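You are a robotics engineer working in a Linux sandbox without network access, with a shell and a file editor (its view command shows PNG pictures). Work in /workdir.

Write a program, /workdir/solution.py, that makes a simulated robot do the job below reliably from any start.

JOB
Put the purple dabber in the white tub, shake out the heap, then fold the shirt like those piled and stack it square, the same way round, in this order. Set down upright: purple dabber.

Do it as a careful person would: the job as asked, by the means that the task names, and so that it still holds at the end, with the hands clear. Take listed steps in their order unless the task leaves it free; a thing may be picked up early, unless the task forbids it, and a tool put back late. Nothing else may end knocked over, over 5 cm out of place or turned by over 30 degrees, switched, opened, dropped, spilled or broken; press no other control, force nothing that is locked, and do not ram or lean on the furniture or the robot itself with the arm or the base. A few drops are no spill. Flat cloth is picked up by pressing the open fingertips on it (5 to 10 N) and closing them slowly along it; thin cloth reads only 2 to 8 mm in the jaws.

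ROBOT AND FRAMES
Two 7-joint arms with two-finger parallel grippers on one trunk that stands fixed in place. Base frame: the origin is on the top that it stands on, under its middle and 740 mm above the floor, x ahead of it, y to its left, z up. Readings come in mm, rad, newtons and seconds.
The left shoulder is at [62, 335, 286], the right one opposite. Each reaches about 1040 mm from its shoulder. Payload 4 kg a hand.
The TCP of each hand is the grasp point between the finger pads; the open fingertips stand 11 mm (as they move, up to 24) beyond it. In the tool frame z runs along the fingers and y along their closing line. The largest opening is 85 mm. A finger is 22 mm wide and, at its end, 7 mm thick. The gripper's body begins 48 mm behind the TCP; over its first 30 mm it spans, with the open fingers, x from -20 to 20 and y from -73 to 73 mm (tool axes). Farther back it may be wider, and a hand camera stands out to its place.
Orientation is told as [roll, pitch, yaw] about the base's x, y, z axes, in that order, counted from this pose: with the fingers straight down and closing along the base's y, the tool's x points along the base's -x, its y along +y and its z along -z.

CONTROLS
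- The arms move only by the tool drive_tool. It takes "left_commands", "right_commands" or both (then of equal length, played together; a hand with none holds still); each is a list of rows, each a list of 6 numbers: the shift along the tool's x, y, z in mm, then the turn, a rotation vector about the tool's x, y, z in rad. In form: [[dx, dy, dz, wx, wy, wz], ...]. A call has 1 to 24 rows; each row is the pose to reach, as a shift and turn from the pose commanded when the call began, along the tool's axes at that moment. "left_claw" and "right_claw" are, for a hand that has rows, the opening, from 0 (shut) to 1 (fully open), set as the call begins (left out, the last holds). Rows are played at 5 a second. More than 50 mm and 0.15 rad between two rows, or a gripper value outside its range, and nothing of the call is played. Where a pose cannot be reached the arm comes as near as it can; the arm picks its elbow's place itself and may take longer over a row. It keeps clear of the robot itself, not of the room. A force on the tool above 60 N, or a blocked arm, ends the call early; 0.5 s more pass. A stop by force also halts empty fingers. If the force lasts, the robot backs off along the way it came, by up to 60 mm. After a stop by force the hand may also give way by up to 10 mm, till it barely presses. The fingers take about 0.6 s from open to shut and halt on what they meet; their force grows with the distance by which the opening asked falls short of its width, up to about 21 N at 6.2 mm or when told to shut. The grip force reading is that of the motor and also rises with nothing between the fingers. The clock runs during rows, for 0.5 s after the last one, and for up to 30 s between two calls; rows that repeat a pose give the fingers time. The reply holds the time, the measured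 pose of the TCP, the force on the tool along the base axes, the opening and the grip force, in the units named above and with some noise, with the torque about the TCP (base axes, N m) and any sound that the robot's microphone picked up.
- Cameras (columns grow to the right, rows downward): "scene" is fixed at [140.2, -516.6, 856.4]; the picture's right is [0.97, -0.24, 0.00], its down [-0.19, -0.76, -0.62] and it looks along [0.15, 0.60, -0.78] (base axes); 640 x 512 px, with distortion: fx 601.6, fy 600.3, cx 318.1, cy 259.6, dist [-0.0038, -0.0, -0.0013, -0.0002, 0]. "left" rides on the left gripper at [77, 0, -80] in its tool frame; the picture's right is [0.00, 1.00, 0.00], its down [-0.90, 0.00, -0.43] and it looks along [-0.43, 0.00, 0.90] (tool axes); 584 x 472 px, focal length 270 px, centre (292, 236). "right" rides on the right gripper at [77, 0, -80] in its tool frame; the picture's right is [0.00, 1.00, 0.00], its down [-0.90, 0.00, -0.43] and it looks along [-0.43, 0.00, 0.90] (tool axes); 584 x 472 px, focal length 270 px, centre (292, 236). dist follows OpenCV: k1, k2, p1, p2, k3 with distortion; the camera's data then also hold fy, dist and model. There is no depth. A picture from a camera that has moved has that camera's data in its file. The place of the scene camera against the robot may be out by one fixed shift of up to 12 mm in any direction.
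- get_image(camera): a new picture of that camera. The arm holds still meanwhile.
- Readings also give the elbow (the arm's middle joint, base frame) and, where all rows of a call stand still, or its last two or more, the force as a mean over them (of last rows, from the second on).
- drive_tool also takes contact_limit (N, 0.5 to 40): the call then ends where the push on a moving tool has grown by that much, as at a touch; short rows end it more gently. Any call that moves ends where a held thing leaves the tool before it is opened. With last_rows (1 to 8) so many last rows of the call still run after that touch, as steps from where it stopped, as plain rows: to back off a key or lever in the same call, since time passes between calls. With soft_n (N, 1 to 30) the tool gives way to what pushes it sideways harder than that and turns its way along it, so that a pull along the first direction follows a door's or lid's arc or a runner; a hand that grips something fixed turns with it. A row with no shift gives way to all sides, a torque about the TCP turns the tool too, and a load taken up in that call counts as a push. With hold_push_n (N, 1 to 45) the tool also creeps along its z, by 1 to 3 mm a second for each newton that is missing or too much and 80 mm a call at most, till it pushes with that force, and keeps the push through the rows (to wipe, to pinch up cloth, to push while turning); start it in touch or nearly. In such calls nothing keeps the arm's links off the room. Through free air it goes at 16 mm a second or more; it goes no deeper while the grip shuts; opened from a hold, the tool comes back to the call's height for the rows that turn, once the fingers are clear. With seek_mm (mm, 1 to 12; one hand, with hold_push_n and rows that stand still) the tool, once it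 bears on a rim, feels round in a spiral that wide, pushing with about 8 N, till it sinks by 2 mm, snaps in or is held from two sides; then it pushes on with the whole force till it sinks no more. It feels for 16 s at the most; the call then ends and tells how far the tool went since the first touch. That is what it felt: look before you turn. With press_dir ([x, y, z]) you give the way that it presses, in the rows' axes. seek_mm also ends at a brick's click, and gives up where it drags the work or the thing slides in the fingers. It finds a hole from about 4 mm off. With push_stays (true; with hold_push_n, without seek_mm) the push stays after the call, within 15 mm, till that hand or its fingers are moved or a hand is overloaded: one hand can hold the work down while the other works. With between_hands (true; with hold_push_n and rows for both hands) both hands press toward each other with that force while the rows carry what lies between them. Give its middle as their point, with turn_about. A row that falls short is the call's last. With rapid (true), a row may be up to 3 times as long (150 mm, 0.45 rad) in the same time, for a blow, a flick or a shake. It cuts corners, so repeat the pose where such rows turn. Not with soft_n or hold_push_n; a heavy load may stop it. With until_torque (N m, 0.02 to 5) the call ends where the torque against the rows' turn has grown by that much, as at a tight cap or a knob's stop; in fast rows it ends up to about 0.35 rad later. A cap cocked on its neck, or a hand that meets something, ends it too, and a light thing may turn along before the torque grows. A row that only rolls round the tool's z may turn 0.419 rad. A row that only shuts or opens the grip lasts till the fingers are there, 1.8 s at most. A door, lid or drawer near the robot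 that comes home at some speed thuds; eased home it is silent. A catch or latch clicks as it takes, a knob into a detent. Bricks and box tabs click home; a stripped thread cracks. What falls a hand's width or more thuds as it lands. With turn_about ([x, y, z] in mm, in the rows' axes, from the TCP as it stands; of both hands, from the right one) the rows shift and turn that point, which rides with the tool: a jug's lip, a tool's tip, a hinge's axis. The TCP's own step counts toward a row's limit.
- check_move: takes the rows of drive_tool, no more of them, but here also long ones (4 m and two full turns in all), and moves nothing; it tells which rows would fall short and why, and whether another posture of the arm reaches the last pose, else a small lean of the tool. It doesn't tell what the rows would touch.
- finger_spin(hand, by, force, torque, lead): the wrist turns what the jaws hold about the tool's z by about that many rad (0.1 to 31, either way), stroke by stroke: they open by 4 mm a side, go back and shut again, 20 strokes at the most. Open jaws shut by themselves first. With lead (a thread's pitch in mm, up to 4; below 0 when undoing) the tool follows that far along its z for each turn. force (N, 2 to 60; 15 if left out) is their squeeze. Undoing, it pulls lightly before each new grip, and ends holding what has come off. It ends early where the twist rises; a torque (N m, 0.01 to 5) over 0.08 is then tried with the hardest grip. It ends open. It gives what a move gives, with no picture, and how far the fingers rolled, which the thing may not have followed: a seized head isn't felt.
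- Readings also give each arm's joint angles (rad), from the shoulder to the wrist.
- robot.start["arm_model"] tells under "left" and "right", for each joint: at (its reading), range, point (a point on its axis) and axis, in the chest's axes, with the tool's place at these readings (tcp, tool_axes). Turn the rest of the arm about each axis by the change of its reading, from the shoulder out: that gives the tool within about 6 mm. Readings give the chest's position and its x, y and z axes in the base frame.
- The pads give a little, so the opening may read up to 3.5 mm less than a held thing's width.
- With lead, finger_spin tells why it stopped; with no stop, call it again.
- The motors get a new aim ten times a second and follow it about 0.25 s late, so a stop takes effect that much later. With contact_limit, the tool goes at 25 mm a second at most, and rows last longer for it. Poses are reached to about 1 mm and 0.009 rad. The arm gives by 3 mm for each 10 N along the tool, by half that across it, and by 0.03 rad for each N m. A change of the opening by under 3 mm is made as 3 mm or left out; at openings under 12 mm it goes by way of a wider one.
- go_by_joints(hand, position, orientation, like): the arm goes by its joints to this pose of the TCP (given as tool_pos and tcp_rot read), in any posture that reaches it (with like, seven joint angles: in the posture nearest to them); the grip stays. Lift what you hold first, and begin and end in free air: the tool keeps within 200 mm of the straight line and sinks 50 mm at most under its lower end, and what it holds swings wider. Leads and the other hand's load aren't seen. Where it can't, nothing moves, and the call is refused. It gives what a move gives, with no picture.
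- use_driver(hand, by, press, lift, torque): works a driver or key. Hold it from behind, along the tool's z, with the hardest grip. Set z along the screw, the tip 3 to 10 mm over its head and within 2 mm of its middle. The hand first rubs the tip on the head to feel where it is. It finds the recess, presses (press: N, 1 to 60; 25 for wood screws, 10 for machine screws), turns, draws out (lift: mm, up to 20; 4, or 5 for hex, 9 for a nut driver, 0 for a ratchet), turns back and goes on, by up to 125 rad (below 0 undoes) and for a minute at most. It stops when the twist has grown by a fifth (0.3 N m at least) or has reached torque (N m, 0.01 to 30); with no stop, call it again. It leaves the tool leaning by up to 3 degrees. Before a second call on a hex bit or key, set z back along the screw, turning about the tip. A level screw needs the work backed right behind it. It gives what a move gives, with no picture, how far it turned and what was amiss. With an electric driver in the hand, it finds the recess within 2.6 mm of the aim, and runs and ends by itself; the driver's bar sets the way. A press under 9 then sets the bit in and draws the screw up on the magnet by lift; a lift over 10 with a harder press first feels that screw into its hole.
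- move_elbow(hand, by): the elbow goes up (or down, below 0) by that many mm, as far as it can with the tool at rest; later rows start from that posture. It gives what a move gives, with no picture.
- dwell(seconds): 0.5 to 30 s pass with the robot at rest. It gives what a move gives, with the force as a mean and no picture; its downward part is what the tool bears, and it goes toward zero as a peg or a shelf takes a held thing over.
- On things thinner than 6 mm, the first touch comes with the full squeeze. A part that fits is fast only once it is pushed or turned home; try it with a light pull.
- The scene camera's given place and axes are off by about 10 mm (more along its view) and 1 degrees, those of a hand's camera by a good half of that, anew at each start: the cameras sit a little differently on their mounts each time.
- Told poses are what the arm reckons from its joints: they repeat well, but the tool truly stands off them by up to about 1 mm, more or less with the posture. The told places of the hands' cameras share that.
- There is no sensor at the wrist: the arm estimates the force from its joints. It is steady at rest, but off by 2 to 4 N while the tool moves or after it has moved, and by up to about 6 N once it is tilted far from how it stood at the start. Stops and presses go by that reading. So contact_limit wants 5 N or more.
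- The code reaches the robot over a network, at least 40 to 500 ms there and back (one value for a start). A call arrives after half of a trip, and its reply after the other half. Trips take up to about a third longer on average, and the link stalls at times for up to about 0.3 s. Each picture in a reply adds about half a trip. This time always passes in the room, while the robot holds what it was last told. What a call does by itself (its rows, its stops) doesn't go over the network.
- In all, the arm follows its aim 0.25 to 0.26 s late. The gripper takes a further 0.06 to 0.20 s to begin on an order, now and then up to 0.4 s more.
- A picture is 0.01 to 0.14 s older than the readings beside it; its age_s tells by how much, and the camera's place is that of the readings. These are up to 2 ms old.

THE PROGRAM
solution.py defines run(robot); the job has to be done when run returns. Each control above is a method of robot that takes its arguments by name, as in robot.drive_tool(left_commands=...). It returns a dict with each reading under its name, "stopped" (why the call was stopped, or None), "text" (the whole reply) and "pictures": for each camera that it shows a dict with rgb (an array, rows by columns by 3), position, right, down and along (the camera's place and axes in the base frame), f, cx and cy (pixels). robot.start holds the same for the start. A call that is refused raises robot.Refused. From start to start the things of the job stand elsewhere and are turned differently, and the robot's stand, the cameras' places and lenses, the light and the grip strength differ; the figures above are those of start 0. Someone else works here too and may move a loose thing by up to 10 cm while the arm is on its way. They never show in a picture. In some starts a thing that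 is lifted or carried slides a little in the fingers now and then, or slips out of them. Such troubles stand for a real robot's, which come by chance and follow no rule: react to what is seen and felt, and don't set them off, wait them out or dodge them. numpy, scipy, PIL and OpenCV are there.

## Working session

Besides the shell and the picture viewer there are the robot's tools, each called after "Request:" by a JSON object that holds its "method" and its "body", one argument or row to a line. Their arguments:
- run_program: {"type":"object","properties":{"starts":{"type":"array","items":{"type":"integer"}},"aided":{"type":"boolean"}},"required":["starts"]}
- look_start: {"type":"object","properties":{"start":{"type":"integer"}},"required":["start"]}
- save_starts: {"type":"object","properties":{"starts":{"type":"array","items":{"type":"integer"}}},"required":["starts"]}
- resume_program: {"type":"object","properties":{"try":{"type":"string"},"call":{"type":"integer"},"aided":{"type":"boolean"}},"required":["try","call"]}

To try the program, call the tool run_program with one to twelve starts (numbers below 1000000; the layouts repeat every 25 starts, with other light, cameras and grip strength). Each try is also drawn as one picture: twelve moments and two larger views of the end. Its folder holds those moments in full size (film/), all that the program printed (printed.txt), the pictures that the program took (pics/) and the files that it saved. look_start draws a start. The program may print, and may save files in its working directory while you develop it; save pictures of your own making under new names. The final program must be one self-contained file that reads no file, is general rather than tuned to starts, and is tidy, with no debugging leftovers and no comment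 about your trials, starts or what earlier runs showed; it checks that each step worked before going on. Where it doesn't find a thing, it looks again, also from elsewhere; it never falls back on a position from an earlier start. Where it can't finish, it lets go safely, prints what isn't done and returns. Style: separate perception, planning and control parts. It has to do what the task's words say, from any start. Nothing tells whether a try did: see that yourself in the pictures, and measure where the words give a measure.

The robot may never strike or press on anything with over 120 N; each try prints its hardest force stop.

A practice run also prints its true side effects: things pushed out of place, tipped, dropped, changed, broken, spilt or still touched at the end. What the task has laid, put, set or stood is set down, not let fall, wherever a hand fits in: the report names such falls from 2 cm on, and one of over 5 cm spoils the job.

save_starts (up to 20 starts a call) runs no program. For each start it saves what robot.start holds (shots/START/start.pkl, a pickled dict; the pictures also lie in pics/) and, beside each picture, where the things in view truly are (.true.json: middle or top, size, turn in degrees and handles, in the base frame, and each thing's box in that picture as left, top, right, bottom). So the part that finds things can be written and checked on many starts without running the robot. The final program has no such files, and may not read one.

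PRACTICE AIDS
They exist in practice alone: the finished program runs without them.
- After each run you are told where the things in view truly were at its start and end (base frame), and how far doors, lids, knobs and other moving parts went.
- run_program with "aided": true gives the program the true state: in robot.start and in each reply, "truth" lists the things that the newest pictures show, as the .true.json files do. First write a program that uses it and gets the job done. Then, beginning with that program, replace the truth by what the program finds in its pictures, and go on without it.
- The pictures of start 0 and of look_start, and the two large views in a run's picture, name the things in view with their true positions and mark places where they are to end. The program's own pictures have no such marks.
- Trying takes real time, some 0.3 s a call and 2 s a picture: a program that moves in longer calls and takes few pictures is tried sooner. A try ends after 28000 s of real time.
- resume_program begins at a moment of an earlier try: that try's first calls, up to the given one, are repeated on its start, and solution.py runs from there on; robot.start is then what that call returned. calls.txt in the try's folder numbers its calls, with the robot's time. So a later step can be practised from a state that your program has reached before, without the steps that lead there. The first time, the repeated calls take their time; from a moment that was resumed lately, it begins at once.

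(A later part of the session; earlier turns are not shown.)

```bash
cd /workdir && bash dev/build.sh src/e_job.py nolog && python3 -m py_compile solution.py && awk 'length>120' solution.py | wc -l && cp solution.py dev/sol.py && cp solution.py final_v8.py && md5sum solution.py && wc -l solution.py && python3 -m pyflakes solution.py 2>&1 | head; cat solution.py | sed -n 1,420p
```

```text
0
58d29ffc6e861e1234c868ce648665b2  solution.py
1667 solution.py
python3.13: No module named pyflakes
"""Put the purple dabber in the tub, shake out the shirt, fold it and stack it on the pile.

The file has four parts: geometry, perception, planning and control.
Lengths are in mm, angles in degrees, and places in the base frame.
"""
import itertools
from contextlib import suppress
from dataclasses import dataclass

import cv2
import numpy as np
from scipy import linalg, ndimage, spatial, stats
from scipy.spatial.transform import Rotation

HANDS = ("left", "right")


class Unfinished(Exception):
    """A step of the job cannot be done."""


# ----------------------------------------------------------------------------
# Geometry
# ----------------------------------------------------------------------------

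SHOULDER = {"left": np.array([60.0, 330.0, 286.0]), "right": np.array([60.0, -330.0, 286.0])}
UPPER_ARM, FOREARM, WRIST_TO_TCP = 420.8, 314.4, 309.5
WRIST_REACH = (268.0, 712.0)
WRIST_BEND, WRIST_ROLL = 108.0, 155.0
REAR_LIMIT = -130.0
FULL_OPENING, FINGER_WIDTH = 85.0, 22.0
CAMERA_IN_TOOL, CAMERA_PLAY = np.array([79.0, 0.0, -79.0]), np.array([4.0, 4.0, 8.0])
CAMERA_AXES = np.array([[0.0, 1.0, 0.0], [-0.9018, 0.0, -0.4321], [-0.4321, 0.0, 0.9018]])
TOOL_AT_ZERO = np.diag([-1.0, 1.0, -1.0])
# Spheres (centre, radius) that cover a hand, in the tool frame, and the camera mast.
HAND_SPHERES = np.array([
    [0, 0, 5, 22], [0, 30, -50, 32], [0, -30, -50, 32], [0, 0, -100, 44], [0, 0, -150, 46], [0, 0, -205, 48],
    [0, 0, -260, 52], [0, 0, -310, 56], [80, 0, -85, 26], [58, 0, -165, 36], [-48, 0, -140, 24]], float)
MAST_SPHERES = np.array([[0, 0, 25, 52], [25, 0, 75, 32], [0, 0, 150, 30], [-25, 0, 250, 30], [-55, 0, 350, 30]], float)


def vec(*values):
    return np.array(values, float)


def unit(angle):
    return vec(np.cos(np.radians(angle)), np.sin(np.radians(angle)))


def bearing(v):
    v = np.asarray(v, float)
    return np.degrees(np.arctan2(v[..., 1], v[..., 0]))


def wrap(angle):
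    return (angle + 180.0) % 360.0 - 180.0


def length(v):
    return np.linalg.norm(v, axis=-1)


def at_height(xy, z):
    xy = np.asarray(xy, float)[..., :2]
    return np.concatenate([xy, np.broadcast_to(z, xy.shape[:-1])[..., None]], -1)


def finger_reach(opening):
    """How far the fingertips stand beyond the TCP."""
    return np.sqrt(57.0 ** 2 - (0.4265 * opening) ** 2) - 33.0


@dataclass
class Frame:
    """A place and a heading on the table; local coordinates are (along, to the left)."""
    origin: np.ndarray
    heading: float

    @property
    def axes(self):
        return np.array([unit(self.heading), unit(self.heading + 90)])

    def world(self, local):
        return self.origin + np.asarray(local, float) @ self.axes

    def local(self, xy):
        return (np.asarray(xy, float)[..., :2] - self.origin) @ self.axes.T


@dataclass
class Block:
    """A box that stands on the table; cut tells that it was seen only in part."""
    frame: Frame
    size: tuple
    top: float
    cut: bool = False

    @property
    def place(self):
        return self.frame.origin

    def distance(self, xy):
        """The distance from its outline, below zero inside."""
        out = np.abs(self.frame.local(xy)) - np.array(self.size) / 2
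        return length(np.maximum(out, 0)) + np.minimum(out.max(-1), 0)


def pose(point, z, heading, lean=(0.0, 0.0)):
    """A hand pose [x, y, z, heading, lean x, lean y].

    x, y, z is the point between the ends of the shut fingers. The heading is the side
    that the camera is on; the jaws close across it. The lean is the way that the body
    of the hand is tipped from upright, and by how much. Rows of poses may be blended.
    """
    return vec(point[0], point[1], z, heading, lean[0], lean[1])


def tool_frames(poses):
    """TCP places and tool axes of an array of poses."""
    flat = np.reshape(poses, (-1, 6))
    tip = Rotation.from_rotvec(np.radians(np.c_[-flat[:, 5], flat[:, 4], np.zeros(len(flat))]))
    turn = Rotation.from_rotvec(np.radians(flat[:, 3:4]) * vec(0, 0, 1))
    axes = (tip * turn).as_matrix() * vec(1, -1, -1)
    tcp = flat[:, :3] - axes[:, :, 2] * finger_reach(0.0)
    shape = np.shape(poses)[:-1]
    return tcp.reshape(*shape, 3), axes.reshape(*shape, 3, 3)


def pose_of(hand, tcp, axes):
    """The inverse of tool_frames, with the heading counted on from the arm's own direction."""
    up = -axes[:, 2]
    lean = unit(bearing(up)) * np.degrees(np.arccos(np.clip(up[2], -1, 1)))
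    upright = Rotation.from_rotvec(np.radians([lean[1], -lean[0], 0])).apply(axes[:, 0])
    point = tcp + axes[:, 2] * finger_reach(0.0)
    arm = bearing(tcp + up * WRIST_TO_TCP - SHOULDER[hand])
    return pose(point, point[2], arm + wrap(bearing(upright) - arm), lean)


class Posture:
    """The elbow-up posture of one arm at each of an array of poses."""

    def __init__(self, hand, poses):
        self.hand = hand
        self.tcp, self.axes = tool_frames(poses)
        self.wrist = self.tcp - self.axes[..., 2] * WRIST_TO_TCP
        reach = self.wrist - SHOULDER[hand]
        self.span, self.swing = length(reach), bearing(reach)
        span = np.clip(self.span, 120, UPPER_ARM + FOREARM - 0.01)
        self.pitch = np.arctan2(length(reach[..., :2]), reach[..., 2]) - np.arccos(
            (UPPER_ARM ** 2 + span ** 2 - FOREARM ** 2) / (2 * UPPER_ARM * span))
        self.fold = np.arccos((span ** 2 - UPPER_ARM ** 2 - FOREARM ** 2) / (2 * UPPER_ARM * FOREARM))
        out = reach[..., :2] / length(reach[..., :2])[..., None]
        self.elbow = SHOULDER[hand] + UPPER_ARM * at_height(out * np.sin(self.pitch)[..., None], np.cos(self.pitch))
        forearm = (self.wrist - self.elbow) / length(self.wrist - self.elbow)[..., None]
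        self.bend = np.degrees(np.arccos(np.clip((forearm * self.axes[..., 2]).sum(-1), -1, 1)))
        self.roll = np.asarray(poses)[..., 3] - self.swing

    def rearmost_elbow(self, sag=70.0):
        """The least x that the elbow can come to when the arm lets it sink a little."""
        line = (self.wrist - SHOULDER[self.hand]) / self.span[..., None]
        middle = SHOULDER[self.hand] + line * ((self.elbow - SHOULDER[self.hand]) * line).sum(-1, keepdims=True)
        up = self.elbow - middle
        aside = np.cross(line, up)
        limit = np.arccos(1 - sag / np.maximum(up[..., 2], sag / 2))
        angle = np.clip(np.arctan2(-aside[..., 0], -up[..., 0]), -limit, limit)
        return middle[..., 0] + up[..., 0] * np.cos(angle) + aside[..., 0] * np.sin(angle)

    def spheres(self):
        """Centres and radii of spheres that cover the moving arm; they grow toward the elbow, which strays."""
        shoulder, parts = SHOULDER[self.hand], np.linspace(0.15, 0.85, 5)[:, None]
        hand = self.tcp[..., None, :] + np.einsum("...ij,kj->...ki", self.axes, HAND_SPHERES[:, :3])
        fore = self.wrist[..., None, :] + parts * (self.elbow - self.wrist)[..., None, :]
        upper = self.elbow[..., None, :] + np.linspace(0, 0.85, 7)[:, None] * (shoulder - self.elbow)[..., None, :]
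        return (np.concatenate([hand, fore, upper], -2),
                np.r_[HAND_SPHERES[:, 3], np.linspace(52, 75, 5), np.linspace(80, 54, 7)])

    def joints(self):
        """The seven joint angles (rad) of a single pose."""
        swing = np.radians(self.swing)
        forearm = Rotation.from_euler("ZY", [swing, self.pitch + self.fold]).as_matrix()
        j5, j6, j7 = Rotation.from_matrix(forearm.T @ self.axes * vec(-1, -1, 1)).as_euler("ZYZ")
        side = 1 if self.hand == "left" else -1
        return [float(j) for j in (-side * swing, self.pitch, 0, self.fold, side * j5, j6, side * j7)]


def sphere_gap(a, b):
    (centres_a, radii_a), (centres_b, radii_b) = a, b
    squares = ((centres_a ** 2).sum(-1)[..., :, None] + (centres_b ** 2).sum(-1)[..., None, :]
               - 2 * centres_a @ np.swapaxes(centres_b, -1, -2))
    return (np.sqrt(np.maximum(squares, 0)) - radii_a[:, None] - radii_b).min((-1, -2))


def column(hand):
    """Spheres that cover the fixed part of an arm."""
    return at_height(np.tile(SHOULDER[hand], (6, 1)), np.linspace(30, 290, 6)), np.full(6, 52.0)


def body_gap(hand, centres, radii):
    """The room between the spheres of one arm and the camera mast, or between its hand and its own column."""
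    count = len(HAND_SPHERES)
    return np.minimum(sphere_gap((centres, radii), (MAST_SPHERES[:, :3], MAST_SPHERES[:, 3])),
                      sphere_gap((centres[..., :count, :], radii[:count]), column(hand)))


# ----------------------------------------------------------------------------
# Perception
# ----------------------------------------------------------------------------

DABBER_WIDTH, DABBER_HEIGHT, LYING_MIDDLE, LYING_DROOP = 34.0, 50.0, 15.0, 9.0
DABBER_PROFILE = ((11, 17), (19, 17), (24, 7.5), (35, 7.5), (39, 11.5), (49, 11.5))
TUB_SIDE, TUB_HEIGHT, TUB_FLOOR = 115.0, 40.0, 4.0
PILE_HEIGHT, PILE_ROUNDING, TRAY_BORDER = 46.0, 12.0, 28.0
HEAP_HEIGHT, HEM_WIDTH, SHIRT_LENGTH = 115.0, 312.0, 430.0
HALF_AREA = 68000.0
# The left half of the flat shirt's outline, from the middle of the hem to the collar.
SHIRT_SHAPE = ((0, 0), (0, 155), (250, 157), (270, 190), (345, 200), (385, 160), (420, 65), (420, 0))
RELEASE_DRIFT = 80.0
CLEAR_ROWS = 280


def disc(radius):
    return cv2.getStructuringElement(cv2.MORPH_ELLIPSE, (2 * radius + 1, 2 * radius + 1))


def closed(mask, radius):
    return cv2.morphologyEx(mask.astype(np.uint8), cv2.MORPH_CLOSE, disc(radius)) > 0


def opened(mask, radius):
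    return cv2.morphologyEx(mask.astype(np.uint8), cv2.MORPH_OPEN, disc(radius)) > 0


def largest(mask):
    """The largest patch of a mask, with its holes filled."""
    labels, count = ndimage.label(mask)
    return ndimage.binary_fill_holes(labels == 1 + np.argmax(np.bincount(labels.ravel())[1:])) if count else mask


def pixels_of(mask):
    return np.argwhere(mask)[:, ::-1].astype(float)


def border_of(mask):
    contours, _ = cv2.findContours(mask.astype(np.uint8), cv2.RETR_EXTERNAL, cv2.CHAIN_APPROX_NONE)
    return max(contours, key=len)[:, 0].astype(float)


def camera_shift(pictures):
    """How far a hand camera sits off its told place, along its own axes, from the edges of the open pads."""
    red = np.mean([picture["rgb"][..., 0] for picture in pictures], 0, np.float32)
    light = np.log(cv2.GaussianBlur(red, (0, 0), 0.7) + 20)
    focus, middle = pictures[0]["f"], vec(pictures[0]["cx"], pictures[0]["cy"]) - 0.5
    x, y, z = FINGER_WIDTH / 2, FULL_OPENING / 2, finger_reach(FULL_OPENING) - 1
    edges = [((x, y + 1, z), (x, y + 6, z), (0, 0, 1)), ((x - 2, y, z), (2 - x, y, z), (0, -1, 0)),
             ((-x, y, z - 3), (-x, y, z - 30), (0, -1, 0))]
    shift = np.zeros(3)
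    for step, count, gap in ((1.5, 15, 1.4), (0.3, 9, 0.8)):
        beside = np.array([np.vstack([np.linspace(a, b, 10) + side * vec(*out) for a, b, out in edges])
                           for side in (gap, -gap)])
        beside = (np.concatenate([beside, beside * vec(1, -1, 1)], 1) - CAMERA_IN_TOOL) @ CAMERA_AXES.T
        shifts = shift + step * (np.indices([2 * count + 1] * 3).reshape(3, -1).T - count)
        seen = beside - shifts[:, None, None]
        pixels = middle + focus * seen[..., :2] / seen[..., 2:]
        values = ndimage.map_coordinates(light, [pixels[..., 1], pixels[..., 0]], order=1)
        contrast = np.clip(values[:, 0] - values[:, 1], -0.1, 0.6).mean(1)
        shift = shifts[np.argmax(contrast - 0.006 * length(shifts / CAMERA_PLAY) ** 2)]
    return shift if contrast.max() > 0.25 else np.zeros(3)


class View:
    """A picture of a hand camera, with its colours sorted out."""

    def __init__(self, picture, shift, robot_parts):
        self.rgb = np.ascontiguousarray(picture["rgb"], np.uint8)
        self.axes = np.array([picture[name] for name in ("right", "down", "along")], float)
        self.place = np.array(picture["position"], float) + shift @ self.axes
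        self.focus, self.middle = picture["f"], vec(picture["cx"], picture["cy"]) - 0.5
        self.clear = self.clear_of(robot_parts)
        red, green, blue = cv2.GaussianBlur(self.rgb.astype(np.float32), (0, 0), 0.8).transpose(2, 0, 1)
        # The lack of blue sets the yellow shirt off from the wood, and the wood from what is white or grey.
        tan = (green - blue) / np.minimum(1, (green + 5) / 180)
        warm = ((red > green) & (green > blue + 28) & (green > 120) & (green < 245)
                & (red - green < 1.1 * (green - blue)))
        tans = tan[warm] if warm.any() else vec(55)
        wood = np.percentile(tans[tans < np.percentile(tans, 25) + 30], 90)
        self.yellow = (tan > wood + 17) & (red - green < 0.75 * (green - blue)) & (green > 40) & (red > green - 8)
        self.red = (red - green > 55) & (red - green > 1.15 * (green - blue)) & (red > blue + 50)
        self.purple = (blue > green + 22) & (red > green + 8)
        self.blue = (blue > red + 22) & (green > red + 12)
        self.wood = (tan > wood - 26) & (red >= green - 8)
        self.white = (tan < wood - 26) & (green > 90) & ~self.blue
        self.tan = np.where(self.blue, 0.85, np.clip(tan / wood, 0, 0.85))
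        self.glare = green > 246

    def clear_of(self, robot_parts):
        """The pixels in which no part of the robot stands."""
        clear = np.ones(self.rgb.shape[:2], np.uint8)
        clear[CLEAR_ROWS:] = 0
        for centres, radii in robot_parts:
            for centre, radius in zip(centres, radii):
                depth = (centre - self.place) @ self.axes[2]
                if depth > radius:
                    cv2.circle(clear, [int(v) for v in self.project(centre)], int(self.focus * radius / depth), 0, -1)
        return clear > 0

    def project(self, points):
        seen = (points - self.place) @ self.axes.T
        return self.middle + self.focus * seen[..., :2] / np.maximum(seen[..., 2:], 1)

    def on_plane(self, pixels, z):
        """The places at a given height that these pixels show."""
        rays = at_height((pixels - self.middle) / self.focus, 1.0) @ self.axes
        return self.place[:2] + rays[..., :2] * (z - self.place[2]) / np.minimum(rays[..., 2:], -0.05)

    def sample(self, mask, places, z):
        """What a mask holds at a grid of places at a given height."""
        pixels = self.project(at_height(places, z)).astype(np.float32)
        return cv2.remap(mask.astype(np.float32), pixels[..., 0], pixels[..., 1], cv2.INTER_LINEAR)

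    def near(self, block, margin, z):
        """The pixels that show the surroundings of a block."""
        places = self.on_plane(np.indices(self.clear.shape).transpose(1, 2, 0)[..., ::-1], z)
        return block.distance(places) < margin

    def cuts(self, mask):
        """Whether a patch runs out of the picture or down to the fingers."""
        return bool(mask[:2].any() or mask[CLEAR_ROWS - 2:].any() or mask[:, :2].any() or mask[:, -2:].any())


def grid(x_range, y_range, step):
    return np.stack(np.meshgrid(np.arange(*x_range, step), np.arange(*y_range, step), indexing="ij"), -1).astype(float)


def find_table(views):
    """The table top, as far as the views show it; it ends where the colour of the wood falls off."""
    places = grid((100, 900), (-1200, 1201), 4)
    seen = sum(view.sample(view.clear, places, 0) for view in views)
    tan = sum(view.sample(view.tan * view.clear, places, 0) for view in views) / np.maximum(seen, 0.01)
    tan[seen < 0.9] = np.nan

    def end(lines, stations):
        shown = np.isfinite(lines).sum(1) > 25
        profile, stations = np.nanpercentile(lines[shown], 65, axis=1), stations[shown]
        fall = profile[:-4] - profile[4:]
        return stations[np.argmax(ndimage.uniform_filter1d(fall, 3)) + 2] if fall.max() > 0.14 else stations[-1]

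    x, y = places[:, 0, 0], places[0, :, 1]
    front = end(tan[x > 350][:, abs(y) < 380], x[x > 350])
    across = tan[x < front - 10].T
    left, right = end(across[y > 300], y[y > 300]), end(across[y < -300][::-1], y[y < -300][::-1])
    return Block(Frame(vec(0, (left + right) / 2), 0), (2 * front, left - right), 0)


def find_tub(view, around=None):
    """The white square with wood round it, as a block, or None."""
    step = 4 if around is None else 2
    area = ((100, 700), (-1100, 1100)) if around is None else [(v - 200, v + 200) for v in around]
    places = grid(*area, step)
    white = view.sample((view.white | view.red) & view.clear, places, TUB_HEIGHT)
    wood = view.sample(view.wood & ~view.red & view.clear, places, TUB_HEIGHT)
    offsets = grid(*[(-96, 97)] * 2, step)
    best = (0.42, None)
    for heading in range(0, 90, 2 * step):
        out = Block(Frame(vec(0, 0), heading), (TUB_SIDE - 20, TUB_SIDE - 20), 0).distance(offsets) - 10
        inside, rim, ring = (np.float32(part / part.sum()) for part in (out < 0, abs(out + 5) < 5, abs(out - 6) < 6))
        score = (cv2.filter2D(white - 2 * wood, -1, (inside + rim) / 2) + cv2.filter2D(wood - white, -1, ring)) / 2
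        at = np.unravel_index(score.argmax(), score.shape)
        if score[at] > best[0]:
            shown = view.sample(view.clear, places[at] + offsets, TUB_HEIGHT)[out < 0].mean()
            best = (score[at], Block(Frame(places[at], heading), (TUB_SIDE, TUB_SIDE), TUB_HEIGHT, shown < 0.9))
    return best[1]


def shows_tub(view, tub):
    """Whether the tub is where it was, as far as this view shows that place."""
    places = tub.frame.world(grid(*[(-48, 49)] * 2, 4))
    seen = view.clear & ~view.purple & ~view.red
    return view.sample(view.wood & seen, places, TUB_HEIGHT).sum() < 0.12 * view.sample(seen, places, TUB_HEIGHT).sum()


def find_in_tub(view, tub):
    """The orange dabber that is in the tub already, as a block, or None."""
    patch = largest(opened(view.red & view.near(tub, 0, 30), 1))
    if patch.sum() < 25:
        return None
    return Block(Frame(view.on_plane(pixels_of(patch).mean(0), 33), 0), (DABBER_WIDTH,) * 2, TUB_FLOOR + DABBER_HEIGHT)


@dataclass
class Dabber:
    """Where the purple dabber's middle is, and for one that lies, the direction from its foot to its knob."""
    place: np.ndarray
    lying: float = None
    cut: bool = False

    def silhouette(self, view):
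        """The pixels that its purple part would fill."""
        level, down = unit(LYING_DROOP)
        axis = vec(0, 0, 1) if self.lying is None else at_height(level * unit(self.lying), -down)
        middle = at_height(self.place, DABBER_HEIGHT / 2 if self.lying is None else LYING_MIDDLE)
        circle = unit(np.arange(0, 360, 20)).T @ linalg.null_space(axis[None]).T
        rings = [view.project(middle + axis * (z - DABBER_HEIGHT / 2) + radius * circle)
                 for z, radius in DABBER_PROFILE]
        mask = np.zeros(view.clear.shape, np.uint8)
        for pair in zip(rings, rings[1:]):
            cv2.fillConvexPoly(mask, cv2.convexHull(np.int32(16 * np.vstack(pair))), 1, shift=4)
        return mask > 0


def find_dabber(view):
    """The purple dabber, standing or lying as fits its patch best, or None."""
    patch = largest(opened(view.purple, 1))
    if patch.sum() < 25:
        return None
    seen = view.on_plane(pixels_of(patch).mean(0), DABBER_HEIGHT / 2)
    options = []
    for lying in (None, *range(0, 360, 10)):
        shape = Dabber(seen, lying).silhouette(view)
        if shape.any():
            dabber = Dabber(2 * seen - view.on_plane(pixels_of(shape).mean(0), DABBER_HEIGHT / 2), lying)
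```

```bash
cd /workdir && cat solution.py | sed -n 420,830p
```

```text
            dabber = Dabber(2 * seen - view.on_plane(pixels_of(shape).mean(0), DABBER_HEIGHT / 2), lying)
            shape = dabber.silhouette(view)
            options.append(((shape & patch).sum() / (shape | patch).sum() + 0.04 * (lying is None), dabber))
    return max(options, key=lambda option: option[0])[1] if options else None


def find_pile(view):
    """The top shirt of the pile, as a block that heads from its collar to its fold, or None."""
    patch = largest(opened(view.blue & view.clear, 1))
    if patch.sum() < 400:
        return None
    middle, size, heading = cv2.minAreaRect(view.on_plane(border_of(patch), PILE_HEIGHT - 4).astype(np.float32))
    frame = Frame(vec(*middle), heading + 90 * (size[1] > size[0]))
    # The print lies nearer to the fold than to the collar.
    printed = pixels_of(patch & ~view.blue)
    if len(printed) and frame.local(view.on_plane(printed.mean(0), PILE_HEIGHT))[0] < 0:
        frame.heading += 180
    frame.heading = wrap(frame.heading)
    return Block(frame, (max(size) + PILE_ROUNDING, min(size) + PILE_ROUNDING), PILE_HEIGHT, view.cuts(patch))


@dataclass
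class Corner:
    place: np.ndarray
    outward: float
    angle: float


class Outline:
    """The edge of the shirt as seen from above: points 2 mm apart, anticlockwise."""

    def __init__(self, view, patch, z):
        points = ndimage.gaussian_filter1d(view.on_plane(border_of(patch), z), 1.0, axis=0, mode="wrap")
        self.area = cv2.contourArea(points.astype(np.float32), oriented=True)
        points = points[::1 if self.area > 0 else -1]
        points = np.vstack([points, points[:1]])
        run = np.r_[0, np.cumsum(length(np.diff(points, axis=0)))]
        self.points = np.stack([np.interp(np.arange(0, run[-1], 2.0), run, v) for v in points.T], -1)
        self.area, self.cut = abs(self.area), view.cuts(patch)
        self.place = (self.points.min(0) + self.points.max(0)) / 2
        hull = cv2.fillConvexPoly(np.zeros(patch.shape, np.uint8), cv2.convexHull(np.int32(border_of(patch))), 1)
        roof = largest(opened(view.red & (hull > 0), 1))
        seen = roof.sum() * ((view.place[2] - z) / view.focus) ** 2
        self.roof = view.on_plane(pixels_of(roof).mean(0), z) if seen > 400 else None

    def corners(self, reach, bluntest):
        """The corners that point outward, judged over a given length of the edge to both sides."""
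        count = int(reach / 2)
        before, after = self.points - np.roll(self.points, count, 0), np.roll(self.points, -count, 0) - self.points
        turn = wrap(bearing(after) - bearing(before))
        peaks = (turn == ndimage.maximum_filter1d(turn, 2 * count + 1, mode="wrap")) & (turn > 180 - bluntest)
        return [Corner(self.points[k], bearing(before[k]) + turn[k] / 2 - 90, 180 - turn[k])
                for k in np.flatnonzero(peaks)]

    def sides(self, frame, stations):
        """The right and the left edge, across a frame, at given distances along it."""
        along, across = frame.local(self.points).T
        near = np.abs(along - np.clip(stations, along.min(), along.max())[:, None]) < 2.5
        return np.where(near, across, np.inf).min(1), np.where(near, across, -np.inf).max(1)

    def ends(self, frame, offsets):
        """The near and the far end, along a frame, at given distances to its left."""
        return self.sides(Frame(frame.origin, frame.heading - 90), -np.asarray(offsets, float))

    def block(self, top):
        middle, size, heading = cv2.minAreaRect(self.points.astype(np.float32))
        return Block(Frame(vec(*middle), heading), size, top)


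def find_shirt(view, z, support=None):
    """The outline of the yellow shirt, taken to be at a given height, or None.

    If it lies on a block, what the sun has bleached is taken for shirt over that block and nowhere else.
    """
    rough = largest(closed(opened(view.yellow, 1), 3))
    if rough.sum() < 500:
        return None
    # Colour models made from this picture settle the edge where sun or shade hides the yellow.
    away, within = ndimage.distance_transform_edt(~rough), ndimage.distance_transform_edt(rough)
    labels = np.select([within > 3, rough | (view.glare & (away < 12)), away < 25],
                       [cv2.GC_FGD, cv2.GC_PR_FGD, cv2.GC_PR_BGD], cv2.GC_BGD).astype(np.uint8)
    window = ndimage.find_objects((away < 45).astype(int))[0]
    cv2.setRNGSeed(0)
    labels[window] = cv2.grabCut(view.rgb[window].copy(), labels[window].copy(), None, np.zeros((1, 65)),
                                 np.zeros((1, 65)), 3, cv2.GC_INIT_WITH_MASK)[0]
    patch = opened(labels % 2 == 1, 1)
    if support:
        over = view.near(support, 0, z) & ~view.blue
        patch = np.where(view.glare & ~view.yellow, over, patch | (over & (view.yellow | view.red)))
        patch = opened(closed(patch, 2), 2)
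    return Outline(view, largest(patch), z) if patch.any() else None


def find_hem(outline, heading=None):
    """The frame and the width of the edge that looks most like the hem, or None.

    The heading, if there is one, is the likely direction from the hem into the shirt.
    """
    edge = spatial.cKDTree(outline.points)
    best = (14.0, None)
    for a, b in itertools.permutations(outline.corners(36, 140), 2):
        width, frame = length(b.place - a.place), Frame((a.place + b.place) / 2, bearing(b.place - a.place) + 90)
        shape = np.vstack([np.linspace((0, -width / 2), (0, width / 2), 12),
                           *[np.linspace((20, side), (160, side), 8) for side in (-HEM_WIDTH / 2, HEM_WIDTH / 2)]])
        beyond = -frame.local(outline.points)[:, 0].min()
        misfit = edge.query(frame.world(shape))[0].mean() + abs(width - HEM_WIDTH + 10) / 8 + max(0, beyond - 20) / 3
        misfit += 5 * (heading is not None and abs(wrap(frame.heading - heading)) > 45)
        if misfit < best[0]:
            best = (misfit, (frame, width))
    return best[1]


def find_loose_hem(outline, released):
    """The frame and the width of a straight edge from a place where a hand let go to a free, square corner, or None."""
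    if outline.area < HALF_AREA or not len(released):
        return None
    edge = spatial.cKDTree(outline.points)
    best = (16.0, None)
    for a, b in itertools.permutations(outline.corners(36, 140), 2):
        width, frame = length(b.place - a.place), Frame((a.place + b.place) / 2, bearing(b.place - a.place) + 90)
        (near, _), (far, angle) = sorted((length(released - end.place).min(), end.angle) for end in (a, b))
        beyond = -frame.local(outline.points)[:, 0].min()
        misfit = edge.query(np.linspace(a.place, b.place, 14))[0].mean() + abs(width - HEM_WIDTH + 22) / 20
        misfit += max(0, beyond - 20) / 3 + abs(angle - 90) / 8 + near / 30
        if near < RELEASE_DRIFT and far > 120 and 170 < width < 345 and misfit < best[0]:
            best = (misfit, (frame, width))
    return best[1]


def find_spread(outline):
    """The frame at the hem of a shirt that lies nearly spread out, whichever side is up, or None."""
    half = np.vstack([np.linspace(a, b, int(length(np.subtract(b, a)) / 15))
                      for a, b in zip(SHIRT_SHAPE, SHIRT_SHAPE[1:])])
    shape, edge = np.vstack([half, half * vec(1, -1)]), spatial.cKDTree(outline.points)
    options = []
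    for heading in range(-180, 180, 6):
        frame = Frame(outline.points.mean(0) - shape[:, 0].mean() * unit(heading), heading)
        for _ in range(6):
            gaps, nearest = edge.query(frame.world(shape))
            frame.origin = frame.origin + np.average(outline.points[nearest] - frame.world(shape), 0, 1 / (gaps + 10))
        options.append((gaps.mean(), frame))
    misfit, frame = min(options, key=lambda option: option[0])
    return frame if misfit < 26 else None


def along_the_sides(outline, frame):
    """The frame of a flat shirt: in the middle of its hem, heading along its sides."""
    for _ in range(2):
        stations = np.arange(40, 230, 10.0)
        slope, start = stats.theilslopes(np.mean(outline.sides(frame, stations), 0), stations)[:2]
        frame = Frame(frame.world((0, start)), frame.heading + np.degrees(np.arctan(slope)))
        frame.origin = frame.world((np.median(outline.ends(frame, np.arange(-70, 71, 10))[0]), 0))
    return frame


def across_the_fold(outline, frame):
    """The frame of a shirt that is folded in half: on the fold, heading square from it through body and collar."""
    for _ in range(2):
        offsets = np.arange(-120, 121, 10.0)
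        slope, start = stats.theilslopes(outline.ends(frame, offsets)[0], offsets)[:2]
        frame = Frame(frame.world((start, 0)), frame.heading - np.degrees(np.arctan(slope)))
        collar = collar_tips(outline, frame) - vec(15, 20)
        frame.origin = frame.world((0, np.mean(outline.sides(frame, np.r_[20, 35, 50, collar]))))
    return frame


def collar_tips(outline, frame):
    """How far along a frame the shirt reaches."""
    return np.mean([outline.ends(frame, side * np.arange(15, 76, 5))[1].max() for side in (-1, 1)])


def lies_flat(outline, frame):
    """Whether the shirt has its full length and, at the waist, its full width."""
    right, left = outline.sides(frame, np.arange(60, 201, 20.0))
    return collar_tips(outline, frame) > SHIRT_LENGTH - 22 and np.abs(left - right - HEM_WIDTH).mean() < 20


def packet_error(outline, pile):
    """By how much the folded shirt is too far off in place, in size, or by sticking out; at most zero if neat."""
    half = np.array(pile.size) / 2
    ends = np.array(outline.ends(pile.frame, np.linspace(-0.8, 0.8, 15) * half[1]))
    sides = np.array(outline.sides(pile.frame, np.linspace(-0.8, 0.8, 15) * half[0]))
    edges = np.array([np.percentile(edge * sign, 75) for pair in (ends, sides) for edge, sign in zip(pair, (-1, 1))])
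    edges = edges.reshape(2, 2)
    points = pile.frame.local(outline.points)
    sticking_out = np.c_[-points.min(0), points.max(0)] - edges
    return max(np.abs(edges - half[:, None]).max() - 21, np.abs(edges.sum(1) - pile.size).max() - 23,
               sticking_out.max() - 15)


# ----------------------------------------------------------------------------
# Planning
# ----------------------------------------------------------------------------
# A station is a pair of poses, left and right. Its give says how far each pose may be changed
# to suit the arms: in x, y, z, heading, lean across the jaws and lean along the jaws.

FIXED = np.zeros(6)
PINCHING = vec(0, 0, 0, 6, 12, 2)
CARRYING = vec(0, 0, 0, 15, 15, 15)
TRAVELLING = vec(40, 40, 0, 30, 20, 20)
SMOOTHNESS = vec(30, 30, 30, 10, 7, 7)
TRAVEL_HEIGHT = 140.0
SIGHT_ANGLE = 10.5
HOME = np.array([pose((400, y), 396, 0) for y in (300, -300)])


@dataclass
class Scene:
    """What is known to stand round the shirt; the caution is extra room to keep between the arms."""
    table: Block = None
    tub: Block = None
    other_dabber: Block = None
    pile: Block = None
    caution: float = 28.0

    @property
    def tray(self):
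        return self.pile and Block(self.pile.frame, tuple(side + 2 * TRAY_BORDER for side in self.pile.size),
                                   self.pile.top)

    @property
    def blocks(self):
        return [block for block in (self.tub, self.other_dabber, self.tray) if block]


def faults(stations, scene):
    """For each station, how far the arms are out of reach, crossed, or too near anything, in several ways."""
    postures = [Posture(hand, stations[..., k, :]) for k, hand in enumerate(HANDS)]
    spheres = [posture.spheres() for posture in postures]
    apart = np.minimum.reduce([sphere_gap(*spheres), sphere_gap(spheres[0], column("right")),
                               sphere_gap(spheres[1], column("left"))])
    excess = [scene.caution - apart, (stations[..., 1, 1] - stations[..., 0, 1] - 40) / 6]
    for posture, (centres, radii) in zip(postures, spheres):
        body, size = centres[..., 1:len(HAND_SPHERES), :], radii[1:len(HAND_SPHERES)]
        room = body[..., 2]
        for block in scene.blocks:
            room = np.minimum(room, np.hypot(np.maximum(block.distance(body), 0),
                                             np.maximum(body[..., 2] - block.top, 0)))
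        excess += [WRIST_REACH[0] - posture.span, posture.span - WRIST_REACH[1], 4 * (posture.bend - WRIST_BEND),
                   4 * (np.abs(posture.roll) - WRIST_ROLL), -body_gap(posture.hand, centres, radii),
                   (size - room).max(-1),
                   (REAR_LIMIT - posture.rearmost_elbow()) / 2]
    return np.logaddexp(0, np.stack(excess, -1) / 3)


def strain(stations, scene):
    return (faults(stations, scene) ** 2).sum(-1)


def settle(wish, give, scene, chained=True):
    """Change wished stations, within their give, till they suit the arms. Returns them and their cost."""
    count = len(wish)
    turn = np.tile(np.eye(6), (count, 2, 1, 1))
    turn[..., 4:, 4:] = np.stack([np.moveaxis(unit(wish[..., 3] + side), 0, -1) for side in (0, 90)], -2)
    moves = np.zeros((count, 12, 2, 6))
    moves[:, :6, 0], moves[:, 6:, 1] = np.moveaxis(turn * np.broadcast_to(give, wish.shape)[..., None], 1, 0)
    change = linalg.block_diag(*(moves / SMOOTHNESS).reshape(count, 12, 12).transpose(0, 2, 1))
    steps = (change[12:] - change[:-12]) * chained
    stiffness = np.eye(12 * count) + steps.T @ steps
    nudges = 0.02 * np.concatenate([np.zeros((count, 1, 2, 6)), moves], 1)
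    x, best = np.zeros(12 * count), (np.inf, wish)
    for _ in range(16):
        stations = wish + np.einsum("nv,nvhp->nhp", x.reshape(count, 12), moves)
        found = faults(stations[:, None] + nudges, scene)
        cost = x @ stiffness @ x + (found[:, 0] ** 2).sum()
        best = min(best, (cost, stations), key=lambda item: item[0])
        slopes = (found[:, 1:] - found[:, :1]) / 0.02
        step = linalg.solve(stiffness + linalg.block_diag(*(slopes @ slopes.transpose(0, 2, 1))),
                            stiffness @ x + np.einsum("nvf,nf->nv", slopes, found[:, 0]).ravel(), assume_a="pos")
        if np.abs(step).max() < 0.02:
            break
        x -= 0.7 * np.clip(step, -1, 1)
    return best[1], best[0]


def blend(points, spacing):
    """Rows between given ones, so that no column changes by more than its spacing; without the first row."""
    rows = []
    for a, b in zip(points[:-1], points[1:]):
        count = max(1, int(np.ceil((np.abs(b - a) / spacing).max())))
        rows += list(np.linspace(a, b, count + 1)[1:])
    return np.array(rows)


def lifted(station, z):
    """The station with both hands at least this high."""
    station = np.array(station)
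    station[..., 2] = np.maximum(station[..., 2], z)
    return station


def plan_rise(now, z, scene):
    return settle(np.array([now, lifted(now, z)]), np.array([FIXED, CARRYING])[:, None], scene)[0][1:]


def plan_travel(start, goal, scene):
    """A way for both hands through free air: straight, or else one after the other, or round by their homes."""
    first, last = lifted(start, TRAVEL_HEIGHT), lifted(goal, TRAVEL_HEIGHT)
    detours = [[np.array([last[0], first[1]])], [np.array([first[0], last[1]])]]
    detours += [[np.where(np.arange(2)[:, None] == k, HOME, end) for end in (first, last)] for k in (0, 1)]
    options = []
    for detour in ([], *detours):
        way = blend([start, first, *detour, last, goal], vec(70, 70, 150, 35, 15, 15))
        give = np.tile(TRAVELLING, (len(way) + 1, 2, 1))
        give[0], give[1], give[-2], give[-1] = FIXED, CARRYING, CARRYING, FIXED
        stations, cost = settle(np.concatenate([start[None], way]), give, scene)
        options.append((cost + len(way), stations[1:]))
        halfway = np.linspace(stations[:-1], stations[1:], 3)
        if faults(halfway, scene).max() < faults(np.array([start, goal]), scene).max() + 2.5:
            return stations[1:]
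    return min(options, key=lambda option: option[0])[1]


def resting_pose(hand, work, heading):
    """Where a hand waits while the other one is busy at a given place."""
    side = 1 if hand == "left" else -1
    place = vec(400, side * np.clip(side * work[1] + 380, -50, 750))
    arm = bearing(place - SHOULDER[hand][:2])
    return pose(place, 200, np.clip(heading, arm - 120, arm + 120))


def alone(hand, poses, now, work):
    """Stations with one hand at these poses and the other one out of its way."""
    k = HANDS.index(hand)
    stations = np.zeros(np.shape(poses)[:-1] + (2, 6))
    stations[..., k, :], stations[..., 1 - k, :] = poses, resting_pose(HANDS[1 - k], work, now[1 - k, 3])
    return stations


def turning_cost(stations, now):
    return (((stations[..., 3] - now[:, 3]) / 90) ** 2).sum(-1)


def plan_look(now, target, z, distance, headings, scene):
    """The hand and the station for a picture of a place from above, in the middle of what the fingers leave free."""
    sight = vec(-np.sin(np.radians(SIGHT_ANGLE)), 0, np.cos(np.radians(SIGHT_ANGLE)))
    options = []
    for hand in HANDS:
        toward = unit(bearing(SHOULDER[hand][:2] - target))
        choices = [(heading + turns, slant)
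                   for heading in headings for turns in (-360, 0, 360) for slant in range(-15, 46, 5)]
        poses = np.array([pose((0, 0), 0, heading, slant * toward - SIGHT_ANGLE * unit(heading))
                          for heading, slant in choices])
        tcp, axes = tool_frames(poses)
        poses[:, :3] = at_height(target, z) - tcp - axes @ (CAMERA_IN_TOOL + distance * sight)
        stations = alone(hand, poses, now, target)
        costs = strain(stations, scene) + (np.array(choices)[:, 1] / 8) ** 2 + turning_cost(stations, now)
        options.append((costs.min(), hand, stations[costs.argmin()]))
    return min(options, key=lambda option: option[0])[1:]


# The dabber

KNOB_GRIP_HEIGHT, KNOB_HEIGHT, KNOB_OPENING, ENDS_OPENING = 25.0, 44.0, 48.0, 66.0


@dataclass
class Transfer:
    """The poses at which one hand takes the dabber and sets it down, and how far its jaws are open for that."""
    take: np.ndarray
    put: np.ndarray
    opening: float = KNOB_OPENING
    cost: float = 0.0


def crowding(transfer, scene):
    """A cost for open fingers that would come down on the tub's wall or on another thing."""
    corners = vec(FINGER_WIDTH / 2, transfer.opening / 2 + 5) * list(itertools.product((-1, 1), repeat=2))
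    tips = Frame(transfer.take[:2], transfer.take[3]).world(corners)
    inside = scene.tub.distance(transfer.take) < 0
    room = np.min([-3 - block.distance(tips) if inside and block is scene.tub else block.distance(tips)
                   for block in scene.blocks], 0)
    return (np.maximum(0, 9 - room) ** 2).sum() / 6


def best_transfer(now, transfers, scene):
    """The hand and the transfer that suit the arms best."""
    takes, puts = np.array([(transfer.take, transfer.put) for transfer in transfers]).swapaxes(0, 1)
    costs = (vec(*[transfer.cost + crowding(transfer, scene) for transfer in transfers])
             + ((puts[:, 3] - takes[:, 3]) / 90) ** 2)
    options = []
    for k, hand in enumerate(HANDS):
        cost = costs + ((takes[:, 3] - now[k, 3]) / 90) ** 2
        for poses in (takes, lifted(takes, TRAVEL_HEIGHT), lifted((takes + puts) / 2, 60),
                      lifted(puts, TRAVEL_HEIGHT), puts):
            cost = cost + strain(alone(hand, poses, now, poses[0, :2]), scene)
        options.append((cost.min(), hand, transfers[cost.argmin()]))
    return min(options, key=lambda option: option[0])[1:]


def plan_into_tub(now, dabber, scene):
    """Move the standing dabber into the tub, away from the one that is there and with room for the jaws."""
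    goal, away = scene.tub.place, scene.tub.frame.heading
    if scene.other_dabber:
        away = bearing(goal - scene.other_dabber.place)
        goal = goal + np.clip(56 - length(goal - scene.other_dabber.place), 0, 26) * unit(away)
    floor = TUB_FLOOR * (scene.tub.distance(dabber.place) < 0)
    choices = itertools.product(range(-270, 271, 15), away + np.arange(-360, 361, 180), range(-30, 31, 10))
    return best_transfer(now, [
        Transfer(pose(dabber.place, KNOB_GRIP_HEIGHT + floor, first, lean * unit(first)),
                 pose(goal, KNOB_GRIP_HEIGHT + TUB_FLOOR, last, lean * unit(last)), cost=(lean / 10) ** 2)
        for first, last, lean in choices], scene)


def plan_righting(now, dabber, goal, scene):
    """Take the lying dabber by its knob and stand it at the goal; where the hand has no room to lean, lay it there."""
    def cramped(place, lying):
        return min(block.distance(place + 50 * unit(lying)) for block in scene.blocks) < 45

    floor, axis = TUB_FLOOR * (scene.tub.distance(dabber.place) < 0), unit(dabber.lying)
    to_knob, transfers = KNOB_HEIGHT - DABBER_HEIGHT / 2, []
```

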